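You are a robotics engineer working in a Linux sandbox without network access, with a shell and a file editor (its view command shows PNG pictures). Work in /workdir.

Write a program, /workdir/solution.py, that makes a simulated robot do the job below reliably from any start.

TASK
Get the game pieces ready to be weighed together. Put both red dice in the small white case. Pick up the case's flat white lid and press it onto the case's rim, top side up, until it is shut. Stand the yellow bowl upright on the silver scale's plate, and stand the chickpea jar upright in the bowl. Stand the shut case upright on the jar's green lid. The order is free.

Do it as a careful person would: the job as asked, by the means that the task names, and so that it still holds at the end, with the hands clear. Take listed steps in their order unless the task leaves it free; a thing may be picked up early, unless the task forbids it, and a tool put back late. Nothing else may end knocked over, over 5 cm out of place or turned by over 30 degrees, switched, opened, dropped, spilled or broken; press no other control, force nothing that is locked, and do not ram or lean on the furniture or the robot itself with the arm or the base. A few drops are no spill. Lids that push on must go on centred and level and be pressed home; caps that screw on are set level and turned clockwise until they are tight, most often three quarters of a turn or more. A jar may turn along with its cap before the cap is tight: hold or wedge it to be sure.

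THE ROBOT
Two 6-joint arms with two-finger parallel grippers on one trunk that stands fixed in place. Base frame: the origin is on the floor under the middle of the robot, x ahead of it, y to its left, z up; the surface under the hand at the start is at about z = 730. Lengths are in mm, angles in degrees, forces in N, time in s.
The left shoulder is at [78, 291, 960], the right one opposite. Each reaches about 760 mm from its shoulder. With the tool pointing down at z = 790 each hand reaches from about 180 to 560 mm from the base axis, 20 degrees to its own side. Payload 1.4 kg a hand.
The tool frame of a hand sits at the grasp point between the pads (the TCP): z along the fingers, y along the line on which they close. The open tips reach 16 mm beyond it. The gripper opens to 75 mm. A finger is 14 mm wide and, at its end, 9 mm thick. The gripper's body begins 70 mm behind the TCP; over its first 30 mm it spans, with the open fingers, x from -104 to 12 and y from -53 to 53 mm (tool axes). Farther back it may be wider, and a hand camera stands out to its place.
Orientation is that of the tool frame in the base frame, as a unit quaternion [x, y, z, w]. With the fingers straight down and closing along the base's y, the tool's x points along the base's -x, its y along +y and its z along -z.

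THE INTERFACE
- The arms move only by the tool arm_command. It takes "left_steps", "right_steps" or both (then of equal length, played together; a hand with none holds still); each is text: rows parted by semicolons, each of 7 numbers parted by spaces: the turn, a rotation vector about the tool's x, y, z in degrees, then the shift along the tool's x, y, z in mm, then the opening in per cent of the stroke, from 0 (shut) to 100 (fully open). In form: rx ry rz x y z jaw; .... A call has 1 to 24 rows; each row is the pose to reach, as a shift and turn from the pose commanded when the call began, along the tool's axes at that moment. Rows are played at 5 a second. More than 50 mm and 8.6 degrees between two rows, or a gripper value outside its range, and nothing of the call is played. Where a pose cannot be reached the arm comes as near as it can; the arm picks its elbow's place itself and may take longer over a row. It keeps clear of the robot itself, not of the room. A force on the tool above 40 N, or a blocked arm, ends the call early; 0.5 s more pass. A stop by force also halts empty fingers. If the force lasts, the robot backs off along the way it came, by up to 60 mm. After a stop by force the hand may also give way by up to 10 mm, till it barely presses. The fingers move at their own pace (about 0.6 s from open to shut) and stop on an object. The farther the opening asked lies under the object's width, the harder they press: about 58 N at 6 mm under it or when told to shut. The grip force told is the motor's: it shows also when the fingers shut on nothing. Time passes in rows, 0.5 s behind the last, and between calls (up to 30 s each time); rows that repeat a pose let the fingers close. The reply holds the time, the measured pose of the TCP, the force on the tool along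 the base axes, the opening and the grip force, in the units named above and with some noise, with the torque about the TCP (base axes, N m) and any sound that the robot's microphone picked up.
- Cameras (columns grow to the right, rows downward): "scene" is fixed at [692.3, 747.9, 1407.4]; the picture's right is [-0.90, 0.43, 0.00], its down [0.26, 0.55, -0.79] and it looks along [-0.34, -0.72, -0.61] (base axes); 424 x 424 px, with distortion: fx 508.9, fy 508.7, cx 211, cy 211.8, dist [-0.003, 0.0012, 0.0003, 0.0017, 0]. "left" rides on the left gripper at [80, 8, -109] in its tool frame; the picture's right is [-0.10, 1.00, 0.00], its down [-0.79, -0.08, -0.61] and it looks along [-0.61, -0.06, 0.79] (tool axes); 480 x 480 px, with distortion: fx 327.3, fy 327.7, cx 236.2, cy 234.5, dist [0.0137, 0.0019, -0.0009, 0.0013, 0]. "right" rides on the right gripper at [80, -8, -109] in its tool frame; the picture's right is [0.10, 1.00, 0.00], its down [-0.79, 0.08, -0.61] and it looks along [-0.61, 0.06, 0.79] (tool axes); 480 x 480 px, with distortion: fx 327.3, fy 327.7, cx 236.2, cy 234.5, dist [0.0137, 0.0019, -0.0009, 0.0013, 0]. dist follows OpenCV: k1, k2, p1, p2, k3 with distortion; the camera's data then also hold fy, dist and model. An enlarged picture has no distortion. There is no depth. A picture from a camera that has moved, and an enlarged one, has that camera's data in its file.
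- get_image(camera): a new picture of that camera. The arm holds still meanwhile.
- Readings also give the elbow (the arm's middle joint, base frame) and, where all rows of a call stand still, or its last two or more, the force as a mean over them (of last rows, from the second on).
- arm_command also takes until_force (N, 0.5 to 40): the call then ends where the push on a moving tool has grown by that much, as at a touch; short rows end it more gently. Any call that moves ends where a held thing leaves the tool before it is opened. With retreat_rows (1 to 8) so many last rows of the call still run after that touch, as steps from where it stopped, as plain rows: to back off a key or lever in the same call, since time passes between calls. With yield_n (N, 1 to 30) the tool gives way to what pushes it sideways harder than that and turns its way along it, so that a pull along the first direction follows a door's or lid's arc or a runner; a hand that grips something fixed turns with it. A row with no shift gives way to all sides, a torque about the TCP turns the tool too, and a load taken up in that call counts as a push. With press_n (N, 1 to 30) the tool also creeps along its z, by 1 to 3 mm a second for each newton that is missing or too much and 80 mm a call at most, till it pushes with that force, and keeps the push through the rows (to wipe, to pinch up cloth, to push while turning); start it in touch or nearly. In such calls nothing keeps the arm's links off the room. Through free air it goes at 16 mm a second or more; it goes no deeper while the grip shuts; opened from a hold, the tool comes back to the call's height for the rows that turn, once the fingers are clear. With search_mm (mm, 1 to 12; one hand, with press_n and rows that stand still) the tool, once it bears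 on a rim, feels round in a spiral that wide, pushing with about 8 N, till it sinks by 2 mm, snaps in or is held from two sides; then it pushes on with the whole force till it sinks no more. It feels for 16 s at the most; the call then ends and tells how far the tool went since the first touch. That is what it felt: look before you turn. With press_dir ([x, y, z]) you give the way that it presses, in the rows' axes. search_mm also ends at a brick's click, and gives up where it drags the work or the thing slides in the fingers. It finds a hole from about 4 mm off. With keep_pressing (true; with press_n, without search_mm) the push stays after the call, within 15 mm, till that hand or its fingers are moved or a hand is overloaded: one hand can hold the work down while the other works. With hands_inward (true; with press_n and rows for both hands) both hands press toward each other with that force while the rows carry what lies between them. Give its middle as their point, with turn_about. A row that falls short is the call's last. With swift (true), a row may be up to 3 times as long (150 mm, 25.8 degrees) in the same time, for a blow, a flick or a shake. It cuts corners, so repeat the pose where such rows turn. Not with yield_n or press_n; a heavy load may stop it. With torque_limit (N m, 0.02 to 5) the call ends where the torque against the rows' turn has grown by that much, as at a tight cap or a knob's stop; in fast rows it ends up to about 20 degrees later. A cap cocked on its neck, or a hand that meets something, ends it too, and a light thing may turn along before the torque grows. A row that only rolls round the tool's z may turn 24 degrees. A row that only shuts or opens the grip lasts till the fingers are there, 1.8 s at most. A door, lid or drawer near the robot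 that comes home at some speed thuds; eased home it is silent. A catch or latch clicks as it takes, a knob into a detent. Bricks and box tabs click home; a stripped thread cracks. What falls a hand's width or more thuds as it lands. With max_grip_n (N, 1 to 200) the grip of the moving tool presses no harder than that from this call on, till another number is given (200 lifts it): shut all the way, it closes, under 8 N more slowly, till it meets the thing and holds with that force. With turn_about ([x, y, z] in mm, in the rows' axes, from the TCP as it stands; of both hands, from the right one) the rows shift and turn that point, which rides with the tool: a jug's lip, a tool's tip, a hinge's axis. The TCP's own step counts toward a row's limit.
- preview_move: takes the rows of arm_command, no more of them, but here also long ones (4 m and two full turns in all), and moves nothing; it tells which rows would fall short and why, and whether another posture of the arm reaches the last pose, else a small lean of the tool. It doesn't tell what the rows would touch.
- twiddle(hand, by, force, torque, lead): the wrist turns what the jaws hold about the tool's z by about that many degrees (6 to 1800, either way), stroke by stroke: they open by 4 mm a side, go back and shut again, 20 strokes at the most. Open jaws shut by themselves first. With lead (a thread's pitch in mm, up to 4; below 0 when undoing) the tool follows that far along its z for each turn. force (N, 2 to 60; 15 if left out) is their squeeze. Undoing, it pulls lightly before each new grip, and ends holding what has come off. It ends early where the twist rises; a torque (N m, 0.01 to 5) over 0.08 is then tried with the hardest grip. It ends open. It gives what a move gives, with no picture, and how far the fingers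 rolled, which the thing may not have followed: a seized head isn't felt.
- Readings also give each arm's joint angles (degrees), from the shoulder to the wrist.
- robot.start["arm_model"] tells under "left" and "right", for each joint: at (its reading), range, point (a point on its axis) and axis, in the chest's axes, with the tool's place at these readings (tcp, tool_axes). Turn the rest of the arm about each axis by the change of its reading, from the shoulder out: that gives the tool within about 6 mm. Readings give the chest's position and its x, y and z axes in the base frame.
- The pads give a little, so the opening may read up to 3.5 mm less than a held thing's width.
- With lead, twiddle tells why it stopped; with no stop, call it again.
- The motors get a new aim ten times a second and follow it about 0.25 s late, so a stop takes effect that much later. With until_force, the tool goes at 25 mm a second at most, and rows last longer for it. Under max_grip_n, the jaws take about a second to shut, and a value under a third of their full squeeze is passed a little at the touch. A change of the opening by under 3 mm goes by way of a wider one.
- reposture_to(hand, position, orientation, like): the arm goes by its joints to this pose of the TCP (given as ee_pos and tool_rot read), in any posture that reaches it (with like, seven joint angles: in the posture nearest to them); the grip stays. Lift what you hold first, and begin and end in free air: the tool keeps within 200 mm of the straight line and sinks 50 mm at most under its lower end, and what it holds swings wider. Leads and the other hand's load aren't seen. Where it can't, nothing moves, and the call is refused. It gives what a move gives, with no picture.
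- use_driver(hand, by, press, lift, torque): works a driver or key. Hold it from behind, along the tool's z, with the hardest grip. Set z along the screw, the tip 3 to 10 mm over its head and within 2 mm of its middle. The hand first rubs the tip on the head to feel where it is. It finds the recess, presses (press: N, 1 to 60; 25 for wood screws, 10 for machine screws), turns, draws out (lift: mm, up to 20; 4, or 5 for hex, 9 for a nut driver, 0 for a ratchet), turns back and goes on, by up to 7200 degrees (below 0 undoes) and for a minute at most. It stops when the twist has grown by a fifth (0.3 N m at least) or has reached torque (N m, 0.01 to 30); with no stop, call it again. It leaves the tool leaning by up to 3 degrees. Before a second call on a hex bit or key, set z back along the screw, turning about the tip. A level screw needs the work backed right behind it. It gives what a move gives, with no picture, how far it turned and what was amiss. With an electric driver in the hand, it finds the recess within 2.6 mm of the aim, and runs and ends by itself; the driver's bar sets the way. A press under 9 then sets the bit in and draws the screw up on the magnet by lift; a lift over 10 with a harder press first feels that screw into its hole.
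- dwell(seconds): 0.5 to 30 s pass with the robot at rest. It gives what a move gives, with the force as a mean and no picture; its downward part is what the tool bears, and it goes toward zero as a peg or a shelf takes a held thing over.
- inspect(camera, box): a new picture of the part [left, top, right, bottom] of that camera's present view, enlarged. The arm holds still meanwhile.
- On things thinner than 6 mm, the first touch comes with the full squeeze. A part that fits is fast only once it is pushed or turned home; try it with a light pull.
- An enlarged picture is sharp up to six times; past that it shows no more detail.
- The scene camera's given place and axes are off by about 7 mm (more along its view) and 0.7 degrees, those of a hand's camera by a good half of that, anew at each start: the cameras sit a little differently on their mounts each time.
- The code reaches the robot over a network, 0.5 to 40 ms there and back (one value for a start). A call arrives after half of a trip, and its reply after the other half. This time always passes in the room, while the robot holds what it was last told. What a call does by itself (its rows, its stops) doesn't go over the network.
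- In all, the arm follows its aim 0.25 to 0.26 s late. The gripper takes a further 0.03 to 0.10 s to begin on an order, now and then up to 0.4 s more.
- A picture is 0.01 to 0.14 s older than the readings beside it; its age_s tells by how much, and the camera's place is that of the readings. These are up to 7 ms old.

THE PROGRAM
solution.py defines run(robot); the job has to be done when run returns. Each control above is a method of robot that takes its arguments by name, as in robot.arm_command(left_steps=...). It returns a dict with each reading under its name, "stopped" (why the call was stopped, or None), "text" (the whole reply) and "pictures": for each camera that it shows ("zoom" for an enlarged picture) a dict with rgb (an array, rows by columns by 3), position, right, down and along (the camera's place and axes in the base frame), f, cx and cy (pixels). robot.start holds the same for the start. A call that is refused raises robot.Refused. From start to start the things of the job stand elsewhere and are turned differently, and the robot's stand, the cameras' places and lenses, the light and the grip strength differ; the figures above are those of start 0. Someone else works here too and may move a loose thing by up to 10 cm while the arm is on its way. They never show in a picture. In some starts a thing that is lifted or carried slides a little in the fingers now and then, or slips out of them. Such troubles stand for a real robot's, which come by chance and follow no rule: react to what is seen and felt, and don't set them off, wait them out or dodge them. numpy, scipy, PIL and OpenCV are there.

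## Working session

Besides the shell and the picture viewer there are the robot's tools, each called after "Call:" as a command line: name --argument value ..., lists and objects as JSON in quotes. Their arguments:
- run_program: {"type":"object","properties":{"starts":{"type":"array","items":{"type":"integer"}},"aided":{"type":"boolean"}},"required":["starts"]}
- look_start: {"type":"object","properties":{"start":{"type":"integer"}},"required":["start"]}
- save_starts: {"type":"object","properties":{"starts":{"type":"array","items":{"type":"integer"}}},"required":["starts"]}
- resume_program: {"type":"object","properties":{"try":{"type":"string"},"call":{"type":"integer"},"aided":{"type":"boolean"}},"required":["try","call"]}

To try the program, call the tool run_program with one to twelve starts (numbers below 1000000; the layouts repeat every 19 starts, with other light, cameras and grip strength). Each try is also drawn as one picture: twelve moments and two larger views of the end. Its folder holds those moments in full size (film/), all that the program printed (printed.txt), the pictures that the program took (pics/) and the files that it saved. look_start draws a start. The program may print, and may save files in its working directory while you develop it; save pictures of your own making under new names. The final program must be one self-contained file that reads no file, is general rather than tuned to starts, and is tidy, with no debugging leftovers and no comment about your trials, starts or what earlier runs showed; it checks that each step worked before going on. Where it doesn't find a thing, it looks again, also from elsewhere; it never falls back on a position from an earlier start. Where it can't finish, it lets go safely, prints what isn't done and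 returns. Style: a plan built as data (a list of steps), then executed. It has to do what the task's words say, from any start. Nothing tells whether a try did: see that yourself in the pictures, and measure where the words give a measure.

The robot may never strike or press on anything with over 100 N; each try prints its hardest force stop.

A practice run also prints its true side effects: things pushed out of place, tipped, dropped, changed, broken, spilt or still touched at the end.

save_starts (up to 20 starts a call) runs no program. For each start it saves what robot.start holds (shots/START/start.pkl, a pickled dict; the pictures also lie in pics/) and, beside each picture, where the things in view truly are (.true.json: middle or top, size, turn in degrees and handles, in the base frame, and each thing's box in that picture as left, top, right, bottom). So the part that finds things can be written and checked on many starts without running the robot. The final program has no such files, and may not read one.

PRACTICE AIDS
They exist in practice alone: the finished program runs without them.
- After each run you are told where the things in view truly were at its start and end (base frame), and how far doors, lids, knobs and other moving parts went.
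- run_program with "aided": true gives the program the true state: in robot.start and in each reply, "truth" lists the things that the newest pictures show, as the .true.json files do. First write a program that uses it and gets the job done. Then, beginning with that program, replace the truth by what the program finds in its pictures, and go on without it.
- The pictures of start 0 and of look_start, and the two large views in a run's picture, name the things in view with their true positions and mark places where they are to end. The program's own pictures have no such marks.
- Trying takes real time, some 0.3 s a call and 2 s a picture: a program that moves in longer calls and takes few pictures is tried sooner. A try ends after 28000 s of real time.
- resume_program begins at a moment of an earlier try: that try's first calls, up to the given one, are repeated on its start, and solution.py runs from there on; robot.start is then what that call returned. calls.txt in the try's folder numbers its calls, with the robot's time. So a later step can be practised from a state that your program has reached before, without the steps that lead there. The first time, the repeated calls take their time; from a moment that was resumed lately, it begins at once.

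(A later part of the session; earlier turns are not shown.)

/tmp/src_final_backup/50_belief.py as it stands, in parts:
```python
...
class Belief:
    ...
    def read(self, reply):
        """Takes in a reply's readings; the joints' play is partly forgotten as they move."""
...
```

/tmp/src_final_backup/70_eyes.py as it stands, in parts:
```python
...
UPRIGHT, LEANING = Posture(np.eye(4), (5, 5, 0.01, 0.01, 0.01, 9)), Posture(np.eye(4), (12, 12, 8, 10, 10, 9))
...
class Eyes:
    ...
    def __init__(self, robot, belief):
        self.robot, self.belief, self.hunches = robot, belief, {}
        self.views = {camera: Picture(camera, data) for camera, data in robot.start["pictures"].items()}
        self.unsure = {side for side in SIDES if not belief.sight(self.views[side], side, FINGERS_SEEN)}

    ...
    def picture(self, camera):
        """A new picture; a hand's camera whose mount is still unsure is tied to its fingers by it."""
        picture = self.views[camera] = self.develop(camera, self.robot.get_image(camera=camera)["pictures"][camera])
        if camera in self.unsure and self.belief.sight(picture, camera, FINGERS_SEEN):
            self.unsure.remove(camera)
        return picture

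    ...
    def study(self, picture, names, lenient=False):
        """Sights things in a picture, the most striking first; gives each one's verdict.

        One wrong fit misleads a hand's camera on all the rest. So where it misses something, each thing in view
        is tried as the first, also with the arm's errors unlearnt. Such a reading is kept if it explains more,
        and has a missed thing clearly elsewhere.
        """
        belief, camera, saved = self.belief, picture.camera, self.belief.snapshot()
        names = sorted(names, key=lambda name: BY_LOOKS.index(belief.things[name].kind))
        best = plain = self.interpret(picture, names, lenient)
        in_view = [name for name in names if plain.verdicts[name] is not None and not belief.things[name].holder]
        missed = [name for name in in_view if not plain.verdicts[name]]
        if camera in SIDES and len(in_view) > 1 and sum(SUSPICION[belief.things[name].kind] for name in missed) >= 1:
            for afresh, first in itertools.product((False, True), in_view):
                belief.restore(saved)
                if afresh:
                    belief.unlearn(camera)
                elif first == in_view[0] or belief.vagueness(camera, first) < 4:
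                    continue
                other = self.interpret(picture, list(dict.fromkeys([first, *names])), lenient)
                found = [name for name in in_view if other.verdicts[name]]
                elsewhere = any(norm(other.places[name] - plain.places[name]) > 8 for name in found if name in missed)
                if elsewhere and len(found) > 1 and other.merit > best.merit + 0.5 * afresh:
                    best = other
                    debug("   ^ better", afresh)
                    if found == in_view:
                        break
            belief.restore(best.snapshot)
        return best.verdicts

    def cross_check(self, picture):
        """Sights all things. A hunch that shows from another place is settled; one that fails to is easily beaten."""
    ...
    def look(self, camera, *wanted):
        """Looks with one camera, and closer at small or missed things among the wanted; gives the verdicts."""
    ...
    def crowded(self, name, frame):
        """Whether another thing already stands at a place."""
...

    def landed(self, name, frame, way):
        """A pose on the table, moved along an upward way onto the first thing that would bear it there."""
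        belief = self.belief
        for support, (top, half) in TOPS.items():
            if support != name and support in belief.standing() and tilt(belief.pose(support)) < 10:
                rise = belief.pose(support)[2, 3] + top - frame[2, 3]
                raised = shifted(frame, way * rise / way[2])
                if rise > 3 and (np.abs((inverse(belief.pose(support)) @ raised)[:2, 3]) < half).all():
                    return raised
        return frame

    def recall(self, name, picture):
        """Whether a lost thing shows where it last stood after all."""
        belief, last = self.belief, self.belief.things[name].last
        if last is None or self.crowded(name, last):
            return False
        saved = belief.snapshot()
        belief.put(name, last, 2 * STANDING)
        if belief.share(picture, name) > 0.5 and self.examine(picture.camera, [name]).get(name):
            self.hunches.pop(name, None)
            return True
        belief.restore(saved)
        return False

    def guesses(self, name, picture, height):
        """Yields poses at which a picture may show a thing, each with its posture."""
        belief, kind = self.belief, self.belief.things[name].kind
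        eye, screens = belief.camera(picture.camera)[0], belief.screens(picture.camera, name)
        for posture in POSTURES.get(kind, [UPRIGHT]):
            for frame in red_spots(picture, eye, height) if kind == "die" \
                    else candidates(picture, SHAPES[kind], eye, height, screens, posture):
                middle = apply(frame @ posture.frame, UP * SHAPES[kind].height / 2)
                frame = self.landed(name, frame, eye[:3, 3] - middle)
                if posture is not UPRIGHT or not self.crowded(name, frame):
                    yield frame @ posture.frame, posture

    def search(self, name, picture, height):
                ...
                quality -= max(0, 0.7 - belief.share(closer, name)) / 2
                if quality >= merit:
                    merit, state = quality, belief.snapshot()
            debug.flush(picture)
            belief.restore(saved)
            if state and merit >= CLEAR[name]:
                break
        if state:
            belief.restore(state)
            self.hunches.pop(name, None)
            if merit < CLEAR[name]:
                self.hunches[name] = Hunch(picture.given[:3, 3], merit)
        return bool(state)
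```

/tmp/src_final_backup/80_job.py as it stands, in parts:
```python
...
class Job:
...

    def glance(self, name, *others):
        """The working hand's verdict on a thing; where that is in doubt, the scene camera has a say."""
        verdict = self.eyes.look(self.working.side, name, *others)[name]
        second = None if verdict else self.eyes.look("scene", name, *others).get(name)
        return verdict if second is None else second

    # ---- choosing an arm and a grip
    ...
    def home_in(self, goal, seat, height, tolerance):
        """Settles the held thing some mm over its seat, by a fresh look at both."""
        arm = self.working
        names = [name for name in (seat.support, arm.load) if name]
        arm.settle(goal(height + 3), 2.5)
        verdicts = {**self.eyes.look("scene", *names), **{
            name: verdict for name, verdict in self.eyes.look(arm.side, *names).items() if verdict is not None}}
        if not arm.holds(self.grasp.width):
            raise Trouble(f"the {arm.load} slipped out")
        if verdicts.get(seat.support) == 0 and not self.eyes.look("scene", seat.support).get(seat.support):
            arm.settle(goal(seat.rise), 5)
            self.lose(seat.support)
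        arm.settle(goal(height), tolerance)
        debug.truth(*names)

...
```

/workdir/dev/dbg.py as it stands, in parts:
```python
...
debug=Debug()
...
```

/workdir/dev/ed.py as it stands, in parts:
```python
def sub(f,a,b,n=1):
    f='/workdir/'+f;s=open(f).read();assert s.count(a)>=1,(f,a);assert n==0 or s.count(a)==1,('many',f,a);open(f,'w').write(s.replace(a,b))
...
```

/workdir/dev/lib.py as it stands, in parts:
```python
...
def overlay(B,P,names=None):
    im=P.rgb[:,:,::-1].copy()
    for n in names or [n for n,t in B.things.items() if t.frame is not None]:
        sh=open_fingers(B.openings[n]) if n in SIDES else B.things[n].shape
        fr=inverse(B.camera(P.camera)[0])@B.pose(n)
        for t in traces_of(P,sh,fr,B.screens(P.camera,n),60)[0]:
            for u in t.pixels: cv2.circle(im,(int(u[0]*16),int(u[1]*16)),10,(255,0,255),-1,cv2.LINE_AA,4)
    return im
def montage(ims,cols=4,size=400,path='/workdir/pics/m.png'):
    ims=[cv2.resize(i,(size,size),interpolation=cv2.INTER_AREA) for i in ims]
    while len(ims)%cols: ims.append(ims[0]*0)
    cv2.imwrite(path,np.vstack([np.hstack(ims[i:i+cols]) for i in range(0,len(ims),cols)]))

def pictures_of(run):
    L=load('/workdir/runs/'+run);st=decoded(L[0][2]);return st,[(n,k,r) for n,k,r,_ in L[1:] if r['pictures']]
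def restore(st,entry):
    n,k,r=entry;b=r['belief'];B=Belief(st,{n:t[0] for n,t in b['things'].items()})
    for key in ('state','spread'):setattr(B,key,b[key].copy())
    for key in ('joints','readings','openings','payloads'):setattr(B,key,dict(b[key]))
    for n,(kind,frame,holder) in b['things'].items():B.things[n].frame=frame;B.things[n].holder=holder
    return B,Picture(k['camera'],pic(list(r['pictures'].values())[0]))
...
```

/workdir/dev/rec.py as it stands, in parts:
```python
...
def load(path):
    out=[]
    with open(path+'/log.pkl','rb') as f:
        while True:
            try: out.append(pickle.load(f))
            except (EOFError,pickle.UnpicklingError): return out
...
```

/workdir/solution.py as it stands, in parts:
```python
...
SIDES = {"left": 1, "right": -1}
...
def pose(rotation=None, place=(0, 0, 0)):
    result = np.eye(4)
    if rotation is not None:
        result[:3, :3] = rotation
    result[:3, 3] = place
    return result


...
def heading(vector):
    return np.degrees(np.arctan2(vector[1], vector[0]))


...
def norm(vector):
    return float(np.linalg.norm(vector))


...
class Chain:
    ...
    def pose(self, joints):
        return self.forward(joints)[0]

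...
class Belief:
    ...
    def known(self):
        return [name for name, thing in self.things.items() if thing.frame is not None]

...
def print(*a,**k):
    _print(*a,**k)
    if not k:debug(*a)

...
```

```bash
cd /workdir; cut -c1-200 runs/041_start309/debug.txt | tail -70; grep -n "debug" src/*.py | cut -c1-220
```

```text
pick lid right [473.8  39.1 748.3  50.4  -0.   22.   -0. ]
   #52 r lid+0.75/1.0/1
   #53 r lid+0.78/1.0/2
   #54 r lid+0.82/1.0/1
   #55 r lid+0.87/1.0/2
  at grasp [ 0.7  1.3 -0.4  0.4 -0.3 -0. ] [-2.7 -3.2  2.6]
   bear 2 0.8 [4.6 2.4 5.7] []
   touch 0.0
  width 40.3
   #56 r lid+0.87/0.9/1
   #57 r lid+0.75/0.9/1
   #58 r bowl+0.90/0.3/1 case+0.88/1.0/2 lid+0.76/0.9/0
   #59 r case+0.90/1.0/1 lid+0.73/0.9/0
   #60 r bowl+0.91/0.4/0 case+0.84/0.5/1 lid+0.77/0.9/0
   #61 r case+0.72/0.5/0 lid+0.78/0.9/0
   #62 s case+0.88/1.0/7 lid+0.58/0.6/5
   #63 r bowl+0.91/0.4/1 case+0.80/0.5/1 lid+0.75/0.9/0
   #64 r case+0.71/0.5/1 lid+0.75/0.9/0
   lower 5 [ 1.3 -0.3 -0.1  0.1 -0.4 -0.2] [-4.7 -1.   0.2]
  HEARD snap
   bear 4 3.2 [-1.3 -0.1  8.3] ['snap']
   rocked 0.3 [0. 0. 0.] pivot 1.5
   lower 1 [ 0.7  0.3  1.2  0.2 -0.3 -0.1] [-1.3 -0.1  8.3]
   bear 2 0.6 [-4.3 -1.2 11. ] ['snap']
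   #65 r bowl+0.87/0.6/0 case+0.75/1.0/1
   #66 s bowl+0.74/1.0/2 case+0.77/1.0/1 scale+0.87/0.9/3
stand the bowl on the scale
pick bowl right [518.6   4.1 780.6  42.4 -16.6  29.8  -4.5]
   #67 r bowl+0.68/0.7/0 case+0.78/0.9/1
   #68 r bowl+0.69/0.6/4 case+0.61/0.6/1
  at grasp [-0.4  0.6  1.3  0.1  0.   0.2] [-5.9 -0.5  0.7]
  width 3.7
   #69 r bowl+0.78/0.4/3 case+0.77/0.4/1
   #70 s bowl+0.80/0.9/6
   #71 r bowl+0.95/0.4/3
   lower 7 [-0.4  0.3  0.5  0.1  0.5 -0. ] [1.4 2.  1.6]
   bear 1 0.3 [1.9 3.  3.3] ['snap']
  trouble: the bowl needed another grip
   #72 s bowl+1.00/1.0/8 jar+0.51/1.0/2 case+0.71/1.0/2 scale+0.85/0.9/4
stand the bowl on the scale
pick bowl left [443.4 -35.3 780.6  14.4 -16.6  29.8  -4.5]
   #73 l bowl+0.99/0.9/0 case+0.81/0.6/5
   #74 l bowl+0.92/0.7/3 case+0.87/0.5/2
  at grasp [-0.6 -0.2  0.  -0.2 -0.1 -0.1] [-0.8  0.4 -2.1]
  width 4.0
   #75 l bowl+0.93/0.5/4 case+0.76/0.8/0
   #76 l bowl+0.95/0.5/1 scale-0.37/0.5/-1
   #77 l scale-0.44/0.5/-1 (again)-0.40/0.5/-1
   #78 s bowl+0.73/0.9/3 scale+0.84/0.9/4
  trouble: a pose is out of reach
   #79 s bowl+0.89/0.7/2 jar+0.51/1.0/2 case+0.73/1.0/1 scale+0.82/0.8/2
stand the bowl on the scale
  trouble: a pose is out of reach
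   #80 s bowl+0.89/0.7/2 jar-0.48/1.0/-1 case+0.73/1.0/1 scale+0.79/0.8/2
   #81 s jar+0.79/1.0/1
stand the bowl on the scale
  trouble: a pose is out of reach
   #82 s bowl+0.89/0.7/1 jar+0.53/1.0/1 case+0.73/1.0/1 scale+0.82/0.8/2
stand the bowl on the scale
  trouble: a pose is out of reach
   #83 s bowl+0.89/0.7/1 jar+0.53/1.0/1 case+0.73/1.0/1 scale+0.83/0.8/2
stand the bowl on the scale
  trouble: a pose is out of reach
   #84 s bowl+0.92/0.7/1 jar-0.49/1.0/-1 case+0.72/1.0/1 scale+0.80/0.8/2
   #85 s jar+0.79/1.0/1
   #86 s bowl+0.80/0.9/3
   #87 l bowl+0.93/0.5/4
   lower 6 [-2.2  0.5 -6.6  0.2  0.4 -0.1] [ 1.8 -1.9  1. ]
   bear 4 9.6 [ 1.9 -1.4  5.2] []
not done: stand the bowl on the scale; stand the jar in the bowl; stand the case on the jar
src/50_belief.py:186:        debug("   touch", round(measured[2, 3] - height, 1))
src/50_belief.py:262:        debug.last = fit, share, -1
src/50_belief.py:269:        debug.last = fit, share, strain
src/60_arm.py:152:            debug.heard(reply)
src/60_arm.py:257:        debug("   lower", len(gaps), self.miss(goal), self.force)
src/60_arm.py:267:        debug("   bear", _, round(start - self.belief.readings[self.side][2, 3], 1), self.force, self.heard)
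src/70_eyes.py:68:        debug.note(name, verdict)
src/70_eyes.py:73:            debug.note("(again)", verdict)
src/70_eyes.py:82:        debug.flush(picture)
src/70_eyes.py:111:                    debug("   ^ better", afresh)
src/70_eyes.py:207:                debug.note(f"search {name}", quality)
src/70_eyes.py:211:            debug.flush(picture)
src/80_job.py:87:        debug.stale()
src/80_job.py:99:        debug("found", name, picture.camera, self.belief.pose(name)[:3, 3], "HUNCH" * (name in self.eyes.hunches))
src/80_job.py:223:        debug("pick", name, arm.side, arm.polar(belief.pose(name) @ grasp.frame))
src/80_job.py:246:            debug("  at grasp", arm.miss(goal(0)), arm.force)
src/80_job.py:247:            debug.truth(name)
src/80_job.py:263:        debug("  width", arm.width())
src/80_job.py:273:        debug.truth(name)
src/80_job.py:335:        debug.truth(*names)
src/80_job.py:363:        debug.truth(arm.load)
src/80_job.py:377:        debug.truth(name)
src/90_plan.py:23:    debug.truth(name, support)
src/90_plan.py:35:    debug.truth("die", "case")
src/90_plan.py:56:        debug.truth(name, seat.support)
src/90_plan.py:59:        debug("   rocked", round(rocked, 1), bias, "pivot", round(job.pivot(), 1))
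src/90_plan.py:95:    debug.truth(name, support)
src/90_plan.py:107:    debug("  stands", (inverse(job.belief.pose(support)) @ job.belief.pose(name))[:3, 3] - stand.place - shift, round(tilt(job.belief.pose(name)), 1))
src/90_plan.py:151:        debug.odd(trouble)
```

```bash
cd /workdir; cp /tmp/solution_040.py solution.py; cd dev; cat > t_s9.py <<'E'
from lib import *
st,P=pictures_of('041_start309');ims=[]
B,p=restore(st,P[10]);ims.append(overlay(B,p,B.known()))
for j in (2,3,4):
    B,p=restore(st,P[j]);ims.append(overlay(B,p,['scale']))
    print(j,B.pose('scale')[:3,3],heading(B.pose('scale')[:3,0]))
for j in (76,78):
    B,p=restore(st,P[j]);ims.append(overlay(B,p,['scale']))
montage(ims,3,480)
E
python3 t_s9.py; ls /workdir/dev /workdir/shots | tr '\n' ' '
```

```text
2 [618.32 -19.75 730.  ] -105.0
3 [632.1   -9.48 730.  ] -90.00000000000001
4 [185.45 432.25 730.  ] 0.0
/workdir/dev: build.py bundle.py bundle2.py cal.py cal2.py calls.py chain.py dbg.py dg.sh e1.py e10.py e11.py e12.py e13.py e17.py e18.py e19.py e2.py e20.py e21.py e3.py e4.py e5.py e6.py e7.py e8.py e9.py ed.py err.py fitcam.py fr.npy kin.py lib.py mk_lid.py mk_lid2.py mk_set.py mk_starts.py over.py rec.py show.py t_11.py t_44.py t_47.py t_aim.py t_beam.py t_body.py t_cand.py t_cand2.py t_cand3.py t_clar.py t_clar2.py t_creep.py t_depth.py t_edge.py t_edge2.py t_find.py t_first.py t_force.py t_fr.py t_grain.py t_grain2.py t_hand.py t_hand2.py t_hang.py t_held.py t_hit.py t_lay.py t_lf.py t_lf2.py t_lf3.py t_lf4.py t_lf5.py t_lf6.py t_lf7.py t_lid.py t_lid2.py t_lid3.py t_lid4.py t_lid5.py t_lidstat.py t_ly.py t_ly2.py t_ly3.py t_ly4.py t_lyp.py t_lyq.py t_lyr.py t_mount.py t_mount2.py t_move.py t_near.py t_o.py t_o2.py t_o3.py t_o4.py t_oor.py t_oor2.py t_oor3.py t_ov.py t_ph.py t_plan.py t_plan2.py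 t_q.py t_rd.py t_rel.py t_s9.py t_sc2.py t_scale.py t_seq.py t_slide.py t_st.py t_state.py t_steps.py t_stiff.py t_touch.py t_v.py v_cand.py vis0.py x_aided.py x_body.py x_drop.py x_hand.py x_lid.py x_off.py x_pop.py x_settle.py x_short.py  /workdir/shots: 0 1 10 11 12 13 14 15 16 17 18 2 3 4 5 6 7 8 9 
```

View /workdir/pics/m.png

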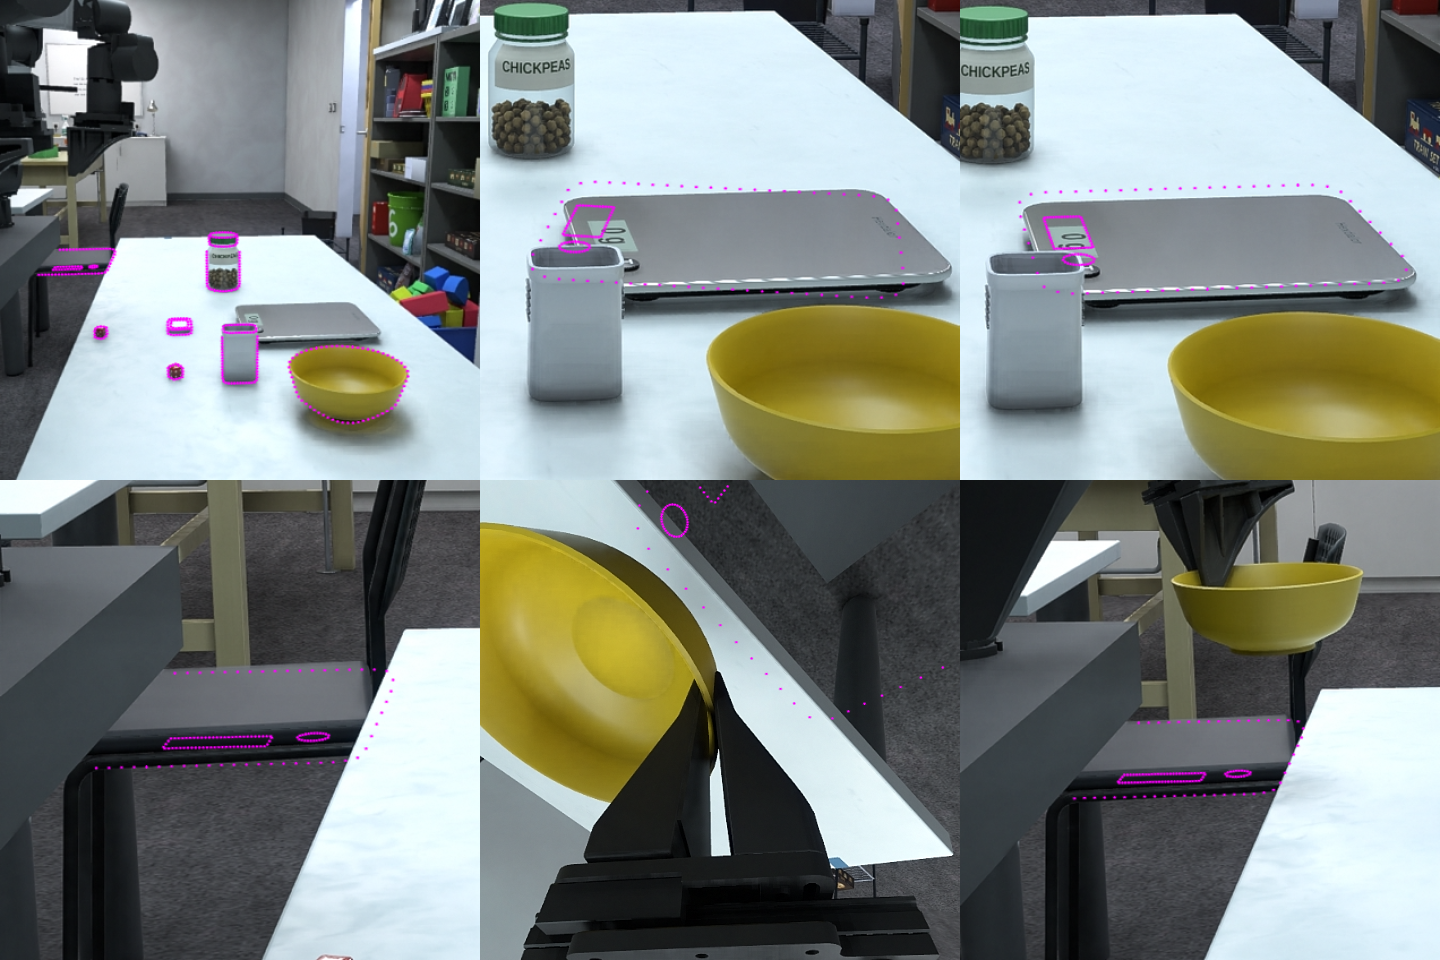

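```bash
cd /workdir; python3 - <<'E'
import re,glob
n=0
for f in sorted(glob.glob('runs/03[3-9]_*/debug.txt')):
    L=open(f).read().split('\n');n+=1
    seen=set();P=[]
    for i,l in enumerate(L):
        m=re.match(r'found (.*) (scene|left|right)',l)
        if m:
            (seen.discard if m[2]=='scene' else seen.add)(m[1]);P.append(None);continue
        m=re.match(r'\s+#(\d+) (\w) (.*)',l)
        if not m or 'search' in l:
            if l and not m:P.append(None)
            continue
        v={}
        last=None
        for a in re.finditer(r'(die \d|\(again\)|[a-z]+)([+-])(\d\.\d\d)',m[3]):
            k=last if a[1]=='(again)' else a[1];last=k;v[k]=(a[2]=='+',a[3])
        if m[2]=='s' and len(P)>1 and P[-1] and P[-2] and P[-1][0]!='s' and P[-2][0]==P[-1][0]:
            for k,(ok,q) in v.items():
                if ok and k in P[-1][1] and not P[-1][1][k][0] and k in P[-2][1] and not P[-2][1][k][0]:
                    print(f.split('/')[1],m[1],k,'LONE' if k not in seen else '',P[-2][1][k],P[-1][1][k],q)
        if m[2]!='s':
            seen|={k for k,(ok,q) in v.items() if ok}
        P.append((m[2],v))
print(n,'logs')
E
echo; grep -h "^found scale" runs/03[3-9]_*/debug.txt | awk '{print $3, $NF=="HUNCH"}' | sort | uniq -c; cat dev/ed.py; sed -n 1,22p src/70_eyes.py
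```

```text
033_start154 86 case  (False, '0.45') (False, '0.50') 0.72
033_start159 78 case  (False, '0.34') (False, '0.41') 0.68
034_start164 78 case  (False, '0.38') (False, '0.39') 0.88
034_start168 78 case  (False, '0.43') (False, '0.47') 0.72
034_start172 19 lid  (False, '0.45') (False, '0.45') 0.69
034_start172 19 scale  (False, '0.49') (False, '0.49') 0.92
034_start173 80 case  (False, '0.44') (False, '0.29') 0.76
034_start173 83 jar  (False, '0.37') (False, '0.61') 0.59
035_start135 29 case  (False, '0.43') (False, '0.30') 0.76
84 logs

      1 left 0
     79 scene 0
      4 scene 1
def sub(f,a,b,n=1):
    f='/workdir/'+f;s=open(f).read();assert s.count(a)>=1,(f,a);assert n==0 or s.count(a)==1,('many',f,a);open(f,'w').write(s.replace(a,b))
def cut(f,a,b,new):
    f='/workdir/'+f;s=open(f).read();i=s.index(a);j=s.index(b,i+1) if b else len(s);open(f,'w').write(s[:i]+new+s[j:])
# ---------------------------------------------------------------- looking

Posture = namedtuple("Posture", "frame doubt")
UPRIGHT, LEANING = Posture(np.eye(4), (5, 5, 0.01, 0.01, 0.01, 9)), Posture(np.eye(4), (12, 12, 8, 10, 10, 9))
ON_ITS_SIDE = [Posture(upright([0, 0, 0], yaw) @ LYING, (10, 10, 2, 1, 1, 9)) for yaw in (0, 180)]
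POSTURES = {"bowl": [UPRIGHT, LEANING], "jar": [UPRIGHT, *ON_ITS_SIDE, LEANING]}
# What a thing may come to stand on: its height and its half sides.
TOPS = {"jar": (JAR_HEIGHT, [25, 25]), "bowl": (BOWL_FLOOR, [30, 30]), "scale": (SCALE_HEIGHT, [85, 110])}
FINE = ("die", "lid", "case")
FINGERS_SEEN = 0.7
RIVAL_YAWS = {"die": (0, 22, 45, 67), "scale": (0, 180)}
BY_LOOKS = ["bowl", "jar", "shut case", "case", "lid", "die", "scale"]
SUSPICION = {**dict.fromkeys(BY_LOOKS, 1), "die": 0.5, "scale": 0.5}          # what a miss says against the camera
PROOF = defaultdict(lambda: CERTAIN, scale=STRIKING)          # the quality that a fit needs far from any known place
CLEAR = defaultdict(lambda: CERTAIN, case=0.8, lid=0.8, scale=0.8)          # and the one that needs no second view
Hunch = namedtuple("Hunch", "eye merit")
Reading = namedtuple("Reading", "verdicts merit places snapshot")
HELD_DRIFT = np.array([0.7, 0.2, 0.7, 0.3, 1.0, 0.3])
HELD_SLIDE = np.array([6, 1, 6, 2, 10, 2])


class Eyes:
```

```bash
cd /workdir; python3 - <<'E'
import sys;sys.path.insert(0,'dev')
from ed import sub
sub('src/70_eyes.py','''        self.robot, self.belief, self.hunches = robot, belief, {}
''','''        self.robot, self.belief, self.hunches = robot, belief, {}
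        self.unproven, self.mirages = set(), defaultdict(list)          # what the scene camera alone has shown
''')
sub('src/70_eyes.py','''            belief.restore(best.snapshot)
        return best.verdicts
''','''            belief.restore(best.snapshot)
        self.unproven -= {name for name in names if best.verdicts[name] and camera in SIDES}
        return best.verdicts
''')
sub('src/70_eyes.py','''    def landed(self''','''    def barred(self, name, camera, frame):
        """Whether the scene camera shows a mere look-alike at a place."""
        return camera not in SIDES and any(norm(frame[:2, 3] - place) < MIRAGE_RADIUS for place in self.mirages[name])

    def landed(self''')
sub('src/70_eyes.py','''        if last is None or self.crowded(name, last):
''','''        if last is None or self.crowded(name, last) or self.barred(name, picture.camera, last):
''')
sub('src/70_eyes.py','''                if posture is not UPRIGHT or not self.crowded(name, frame):
''','''                if not (posture is UPRIGHT and self.crowded(name, frame) or self.barred(name, picture.camera, frame)):
''')
sub('src/70_eyes.py','''            belief.restore(state)
            self.hunches.pop(name, None)
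''','''            belief.restore(state)
            self.unproven = self.unproven - {name} if camera in SIDES else self.unproven | {name}
            self.hunches.pop(name, None)
''')
sub('src/70_eyes.py','''Hunch = namedtuple(''','''MIRAGE_RADIUS = 50
Hunch = namedtuple(''')
sub('src/80_job.py','''    def glance(self, name, *others):
        """The working hand's verdict on a thing; where that is in doubt, the scene camera has a say."""
        verdict = self.eyes.look(self.working.side, name, *others)[name]
        second = None if verdict else self.eyes.look("scene", name, *others).get(name)
        return verdict if second is None else second
''','''    def appeal(self, name, *others):
        """Whether the scene camera shows a thing that the hand's camera misses.

        What no hand's camera has ever borne out is then a look-alike, perhaps far behind that place.
        """
        seen = bool(self.eyes.look("scene", name, *others).get(name))
        if seen and name in self.eyes.unproven:
            mirage = self.belief.pose(name)[:2, 3]
            debug("MIRAGE", name, mirage)
            self.eyes.mirages[name].append(mirage)
            self.ground = [place for place in self.ground if norm(place - mirage) > MIRAGE_RADIUS]
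            return False
        return seen

    def glance(self, name, *others):
        """The working hand's verdict on a thing; where that is in doubt, the scene camera has a say."""
        verdict = self.eyes.look(self.working.side, name, *others)[name]
        if verdict is None:
            return self.eyes.look("scene", name, *others).get(name)
        return verdict or self.appeal(name, *others)
''')
sub('src/80_job.py','''== 0 and not self.eyes.look("scene", seat.support).get(seat.support):''','''== 0 and not self.appeal(seat.support):''')
E
python3 dev/build.py; awk 'length>120' solution.py | grep -v debug | head; sed -n '/def review/,/def discover/p' src/80_job.py
```

```text
        s._r=robot; s.start=robot.start; s.Refused=robot.Refused; s.f=open('log.pkl','wb'); s.note=None; s.count=0; s.t0=time.time()
        r=dict(r); r['pictures']={c:{**p,'rgb':cv2.imencode('.png',p['rgb'])[1]} for c,p in r.get('pictures',{}).items()}
            r['belief']=dict(state=B.state,spread=B.spread.astype('f8'),joints=B.joints,readings=B.readings,openings=B.openings,payloads=B.payloads,things={n:(t.kind,t.frame,t.holder) for n,t in B.things.items()})
        B=R.belief;key={'die':'dice','lid':'small case lid','case':'small case','jar':'chickpea jar','bowl':'bowl','scale':'kitchen scale'}
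                if (norm(e)>25 and (len(c)==2 or 'die' not in n)) or t['tilt']>8 and 'die' not in n:s('   STALE',n,t['centre'],t['tilt'],e)
        B=R.belief;key={'die':'dice','lid':'small case lid','case':'small case','jar':'chickpea jar','bowl':'bowl','scale':'kitchen scale'}
                        f=B.pose(n);h={'jar':54,'case':35.3,'lid':5}.get(n,B.things[n].shape.height/2);e=apply(f,UP*h)-t['centre']
    def review(self):
        """Checks the things against a new picture of the scene, and finds again any that has moved or is lost."""
        belief, picture = self.belief, self.eyes.picture("scene")
        self.ground += [belief.pose(name)[:2, 3] for name in belief.standing() if name not in self.eyes.hunches]
        for name, verdict in self.eyes.study(picture, belief.known()).items():
            if verdict == 0 and not belief.things[name].holder and not self.eyes.look("scene", name).get(name):
                saved = belief.snapshot()
                belief.forget(name)
                if not self.discover(name, picture):
                    belief.restore(saved)
        debug.stale()
        self.find([name for name in THINGS if name not in self.unfound])

    def discover(self, name, picture):
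```

Call:
run_program --starts '[309,328,347]'

```text
start 309: the program ran to its end; ended at 341 s after 273 calls; force stops 0; side effects: bowl is still touched; picture: runs/042_start309/film.png
truly, at the start (base frame, mm): dice middle [422.0, -190.0, 738.0], turned 121.0 degrees; small case middle [509.0, -198.0, 765.0], turned 179.0 degrees; dice middle [303.0, -24.0, 738.0], turned 161.0 degrees; bowl middle [627.0, -306.0, 758.0], turned 179.0 degrees; kitchen scale pan top [657.0, -15.0, 748.0], turned -90.0 degrees; chickpea jar middle [525.0, 255.0, 784.0], turned 5.0 degrees; chickpea jar lid middle [525.0, 255.0, 834.0], turned 5.0 degrees; small case lid middle [430.0, 6.0, 735.0], turned -90.0 degrees; kitchen scale tare button middle [553.0, -70.0, 749.0], slid to -0.0 (shut 0.0, open 2.0)
truly, at the end (base frame, mm): small case middle [508.0, -199.0, 765.0], turned 179.0 degrees; bowl middle [302.0, 308.0, 1003.0], turned -111.0 degrees; kitchen scale pan top [657.0, -15.0, 748.0], turned -90.0 degrees; chickpea jar middle [525.0, 255.0, 784.0], turned 5.0 degrees; chickpea jar lid middle [525.0, 255.0, 834.0], turned 5.0 degrees; small case lid middle [508.0, -199.0, 800.0], turned 179.0 degrees
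truly, parts that move: kitchen scale tare button slides from 0 (shut) to 2 (open) mm: -0 at the start, -0 to -0 on the way, -0 at the end
put the first die in the case
put the second die in the case
press the lid onto the case
stand the bowl on the scale
  trouble: the bowl needed another grip
stand the bowl on the scale
  trouble: a pose is out of reach
stand the bowl on the scale
  trouble: a pose is out of reach
stand the bowl on the scale
  trouble: a pose is out of reach
stand the bowl on the scale
  trouble: a pose is out of reach
stand the bowl on the scale
  trouble: a pose is out of reach
  trouble: a pose is out of reach
  trouble: a pose is out of reach
not done: stand the bowl on the scale; stand the jar in the bowl; stand the case on the jar

start 328: the program ran to its end; ended at 467 s after 350 calls; force stops 0; side effects: none; picture: runs/042_start328/film.png
truly, at the start (base frame, mm): dice middle [422.0, -190.0, 738.0], turned 121.0 degrees; small case middle [509.0, -198.0, 765.0], turned 179.0 degrees; dice middle [303.0, -24.0, 738.0], turned 161.0 degrees; bowl middle [627.0, -306.0, 758.0], turned 179.0 degrees; kitchen scale pan top [657.0, -15.0, 748.0], turned -90.0 degrees; chickpea jar middle [525.0, 255.0, 784.0], turned 5.0 degrees; chickpea jar lid middle [525.0, 255.0, 834.0], turned 5.0 degrees; small case lid middle [430.0, 6.0, 735.0], turned -90.0 degrees; kitchen scale tare button middle [553.0, -70.0, 749.0], slid to -0.0 (shut 0.0, open 2.0)
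truly, at the end (base frame, mm): small case middle [663.0, -13.0, 902.0], turned -150.0 degrees; bowl middle [657.0, -14.0, 776.0], turned -174.0 degrees; chickpea jar middle [661.0, -13.0, 809.0], turned -24.0 degrees; chickpea jar lid middle [661.0, -13.0, 859.0], turned -24.0 degrees
truly, parts that move: kitchen scale tare button slides from 0 (shut) to 2 (open) mm: -0 at the start, -0 to -0 on the way, -0 at the end
put the first die in the case
  trouble: the die 1 is not where it was
put the first die in the case
put the second die in the case
press the lid onto the case
  trouble: stopped in row 14 (right hand): the held thing left the tool; the commanded pose is now the measured one
press the lid onto the case
stand the bowl on the scale
stand the jar in the bowl
stand the case on the jar
the job is done

start 347: the program ran to its end; ended at 414 s after 330 calls; force stops 0; side effects: none; picture: runs/042_start347/film.png
truly, at the start (base frame, mm): dice middle [422.0, -190.0, 738.0], turned 121.0 degrees; small case middle [509.0, -198.0, 765.0], turned 179.0 degrees; dice middle [303.0, -24.0, 738.0], turned 161.0 degrees; bowl middle [627.0, -306.0, 758.0], turned 179.0 degrees; kitchen scale pan top [657.0, -15.0, 748.0], turned -90.0 degrees; chickpea jar middle [525.0, 255.0, 784.0], turned 5.0 degrees; chickpea jar lid middle [525.0, 255.0, 834.0], turned 5.0 degrees; small case lid middle [430.0, 6.0, 735.0], turned -90.0 degrees; kitchen scale tare button middle [553.0, -70.0, 749.0], slid to -0.0 (shut 0.0, open 2.0); kitchen scale middle [639.0, -15.0, 739.0], turned -90.0 degrees
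truly, at the end (base frame, mm): small case middle [668.0, -8.0, 902.0], turned -155.0 degrees; bowl middle [661.0, -11.0, 776.0], turned -179.0 degrees; chickpea jar middle [665.0, -11.0, 809.0], turned -27.0 degrees; chickpea jar lid middle [665.0, -11.0, 859.0], turned -27.0 degrees
truly, parts that move: kitchen scale tare button slides from 0 (shut) to 2 (open) mm: -0 at the start, -0 to -0 on the way, -0 at the end
put the first die in the case
put the second die in the case
press the lid onto the case
stand the bowl on the scale
stand the jar in the bowl
stand the case on the jar
the job is done
```

```bash
cd /workdir; cut -c1-200 runs/042_start309/debug.txt | tail -42; python3 - <<'E'
import sys;sys.path.insert(0,'dev')
from rec import load
L=load('runs/042_start309')
for i,(n,k,r,_) in enumerate(L):
    if 'out of reach' in r.get('text','') :print(i,r['text'][:420].replace('\n',' | '),r['left_ee_pos'],r['left_joint angles'])
E
```

```text
stand the bowl on the scale
pick bowl right [518.8   4.2 780.6  42.6 -16.6  29.8  -4.5]
   #72 r bowl+0.73/0.7/1 case+0.76/0.9/1
   #73 r bowl+0.65/0.6/3 case+0.69/0.6/2
  at grasp [ 0.2  0.5 -1.1  0.5 -0.4  0.3] [-6.8 -1.9  0.9]
  width 3.4
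   #74 r bowl+0.78/0.4/3 case+0.69/0.4/0
   #75 s bowl+0.83/0.9/3
   #76 r bowl+0.92/0.4/3
   lower 6 [ 0.1 -0.3 -0.2 -0.1  0.1 -0. ] [-0.8 -0.1  0.8]
   bear 2 1.3 [-1.8 -2.5  4.7] ['snap']
  trouble: the bowl needed another grip
   #77 s bowl+1.00/1.0/8 jar-0.48/1.0/-1 case+0.73/1.0/1 scale+0.87/0.9/3
   #78 s jar+0.79/1.0/2
stand the bowl on the scale
pick bowl left [442.8 -35.3 780.6  14.4 -16.6  29.8  -4.5]
   #79 l bowl+0.96/0.9/0 case+0.82/0.6/4
   #80 l bowl+0.92/0.7/2 case+0.81/0.5/1
  at grasp [ 0.1  0.4  0.4 -0.2 -0.1 -0.2] [-0.1 -0.4  0.7]
  width 3.9
   #81 l bowl+0.85/0.5/3 case+0.79/0.7/1
   #82 l bowl+0.95/0.5/2
   #83 s bowl+0.75/0.9/2 scale+0.84/0.9/5
  trouble: a pose is out of reach
   #84 s bowl+0.86/0.7/1 jar-0.49/1.0/-1 case+0.73/1.0/1 scale+0.80/0.8/2
   #85 s jar+0.79/1.0/1
stand the bowl on the scale
  trouble: a pose is out of reach
   #86 s bowl+0.92/0.7/1 jar+0.52/1.0/2 case+0.73/1.0/1 scale+0.82/0.8/2
stand the bowl on the scale
  trouble: a pose is out of reach
   #87 s bowl+0.89/0.7/1 jar-0.48/1.0/-1 case+0.74/1.0/1 scale+0.82/0.8/2
   #88 s jar+0.78/1.0/1
stand the bowl on the scale
  trouble: a pose is out of reach
   #89 s bowl+0.89/0.7/1 jar+0.55/1.0/1 case+0.73/1.0/1 scale+0.79/0.8/2
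stand the bowl on the scale
  trouble: a pose is out of reach
   #90 s bowl+0.86/0.7/1 jar+0.56/1.0/1 case+0.73/1.0/1 scale+0.80/0.8/2
  trouble: a pose is out of reach
  trouble: a pose is out of reach
not done: stand the bowl on the scale; stand the jar in the bowl; stand the case on the jar
257 time: 316.3 | left_ee_pos: [121.6, 529.7, 810.6] | left_tool_rot: [-0.4, 0.911, -0.071, 0.074] | left_ft_force: [-3.0, 11.6, 0.8] | left_torque: [0.03, 0.21, 0.01] | left_gripper_width: 4.0 | left_gripper_force: 52.6 | left_joint angles: [-77.8, 15.5, 0.0, 128.7, 37.5, 78.4, -30.6] | left_elbow: [80.1, 388.4, 1217.0] | left hand out of reach, approached as far as the arm can: row 4 (row 4: the arm would meet the robot's body; short by [121.6, 529.7, 810.6] [-77.8, 15.5, 0.0, 128.7, 37.5, 78.4, -30.6]
260 time: 319.2 | left_ee_pos: [121.8, 529.7, 810.6] | left_tool_rot: [-0.4, 0.911, -0.071, 0.074] | left_ft_force: [-3.1, 12.4, -0.8] | left_torque: [-0.06, 0.22, 0.04] | left_gripper_width: 3.9 | left_gripper_force: 53.2 | left_joint angles: [-77.7, 15.5, 0.0, 128.7, 37.5, 78.4, -30.6] | left_elbow: [80.1, 388.4, 1217.0] | left hand out of reach, approached as far as the arm can: row 1 (row 1: the arm would meet the robot's body; short  [121.8, 529.7, 810.6] [-77.7, 15.5, 0.0, 128.7, 37.5, 78.4, -30.6]
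262 time: 321.7 | left_ee_pos: [121.9, 529.7, 810.5] | left_tool_rot: [-0.4, 0.911, -0.071, 0.074] | left_ft_force: [-2.9, 11.8, -0.6] | left_torque: [-0.04, 0.19, 0.01] | left_gripper_width: 3.9 | left_gripper_force: 52.5 | left_joint angles: [-77.7, 15.5, 0.0, 128.7, 37.5, 78.4, -30.6] | left_elbow: [80.1, 388.4, 1217.0] | left hand out of reach, approached as far as the arm can: row 1 (row 1: the arm would meet the robot's body; short  [121.9, 529.7, 810.5] [-77.7, 15.5, 0.0, 128.7, 37.5, 78.4, -30.6]
265 time: 324.9 | left_ee_pos: [122.0, 529.7, 810.5] | left_tool_rot: [-0.4, 0.911, -0.071, 0.074] | left_ft_force: [-3.1, 11.0, -0.8] | left_torque: [-0.01, 0.2, 0.03] | left_gripper_width: 3.9 | left_gripper_force: 53.2 | left_joint angles: [-77.7, 15.5, 0.0, 128.7, 37.5, 78.4, -30.5] | left_elbow: [80.1, 388.4, 1217.0] | left hand out of reach, approached as far as the arm can: row 1 (row 1: the arm would meet the robot's body; short b [122.0, 529.7, 810.5] [-77.7, 15.5, 0.0, 128.7, 37.5, 78.4, -30.5]
267 time: 327.9 | left_ee_pos: [122.3, 529.7, 810.6] | left_tool_rot: [-0.399, 0.911, -0.072, 0.074] | left_ft_force: [-2.5, 8.2, 0.0] | left_torque: [0.15, 0.2, 0.0] | left_gripper_width: 3.9 | left_gripper_force: 52.6 | left_joint angles: [-77.7, 15.5, 0.0, 128.7, 37.5, 78.3, -30.5] | left_elbow: [80.8, 391.2, 1217.0] | left hand out of reach, approached as far as the arm can: row 1 (row 1: the arm would meet the robot's body; short by  [122.3, 529.7, 810.6] [-77.7, 15.5, 0.0, 128.7, 37.5, 78.3, -30.5]
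269 time: 332.3 | left_ee_pos: [122.7, 529.7, 811.5] | left_tool_rot: [-0.399, 0.911, -0.072, 0.074] | left_ft_force: [-1.6, 9.9, -6.0] | left_torque: [0.47, 0.22, -0.02] | left_gripper_width: 3.9 | left_gripper_force: 53.1 | left_joint angles: [-77.6, 15.5, 0.0, 128.5, 37.7, 78.2, -30.4] | left_elbow: [77.2, 391.3, 1212.2] | left hand out of reach, approached as far as the arm can: row 1 (row 1: the arm would meet the robot's body; short [122.7, 529.7, 811.5] [-77.6, 15.5, 0.0, 128.5, 37.7, 78.2, -30.4]
270 time: 333.1 | left_ee_pos: [122.7, 529.7, 811.5] | left_tool_rot: [-0.399, 0.911, -0.072, 0.074] | left_ft_force: [-1.4, 9.7, -5.1] | left_torque: [0.48, 0.21, 0.03] | left_gripper_width: 3.9 | left_gripper_force: 51.9 | left_joint angles: [-77.6, 15.5, 0.0, 128.5, 37.7, 78.2, -30.4] | left_elbow: [77.2, 391.3, 1212.2] | left hand out of reach, approached as far as the arm can: row 1 (row 1: the arm would meet the robot's body; short  [122.7, 529.7, 811.5] [-77.6, 15.5, 0.0, 128.5, 37.7, 78.2, -30.4]
```

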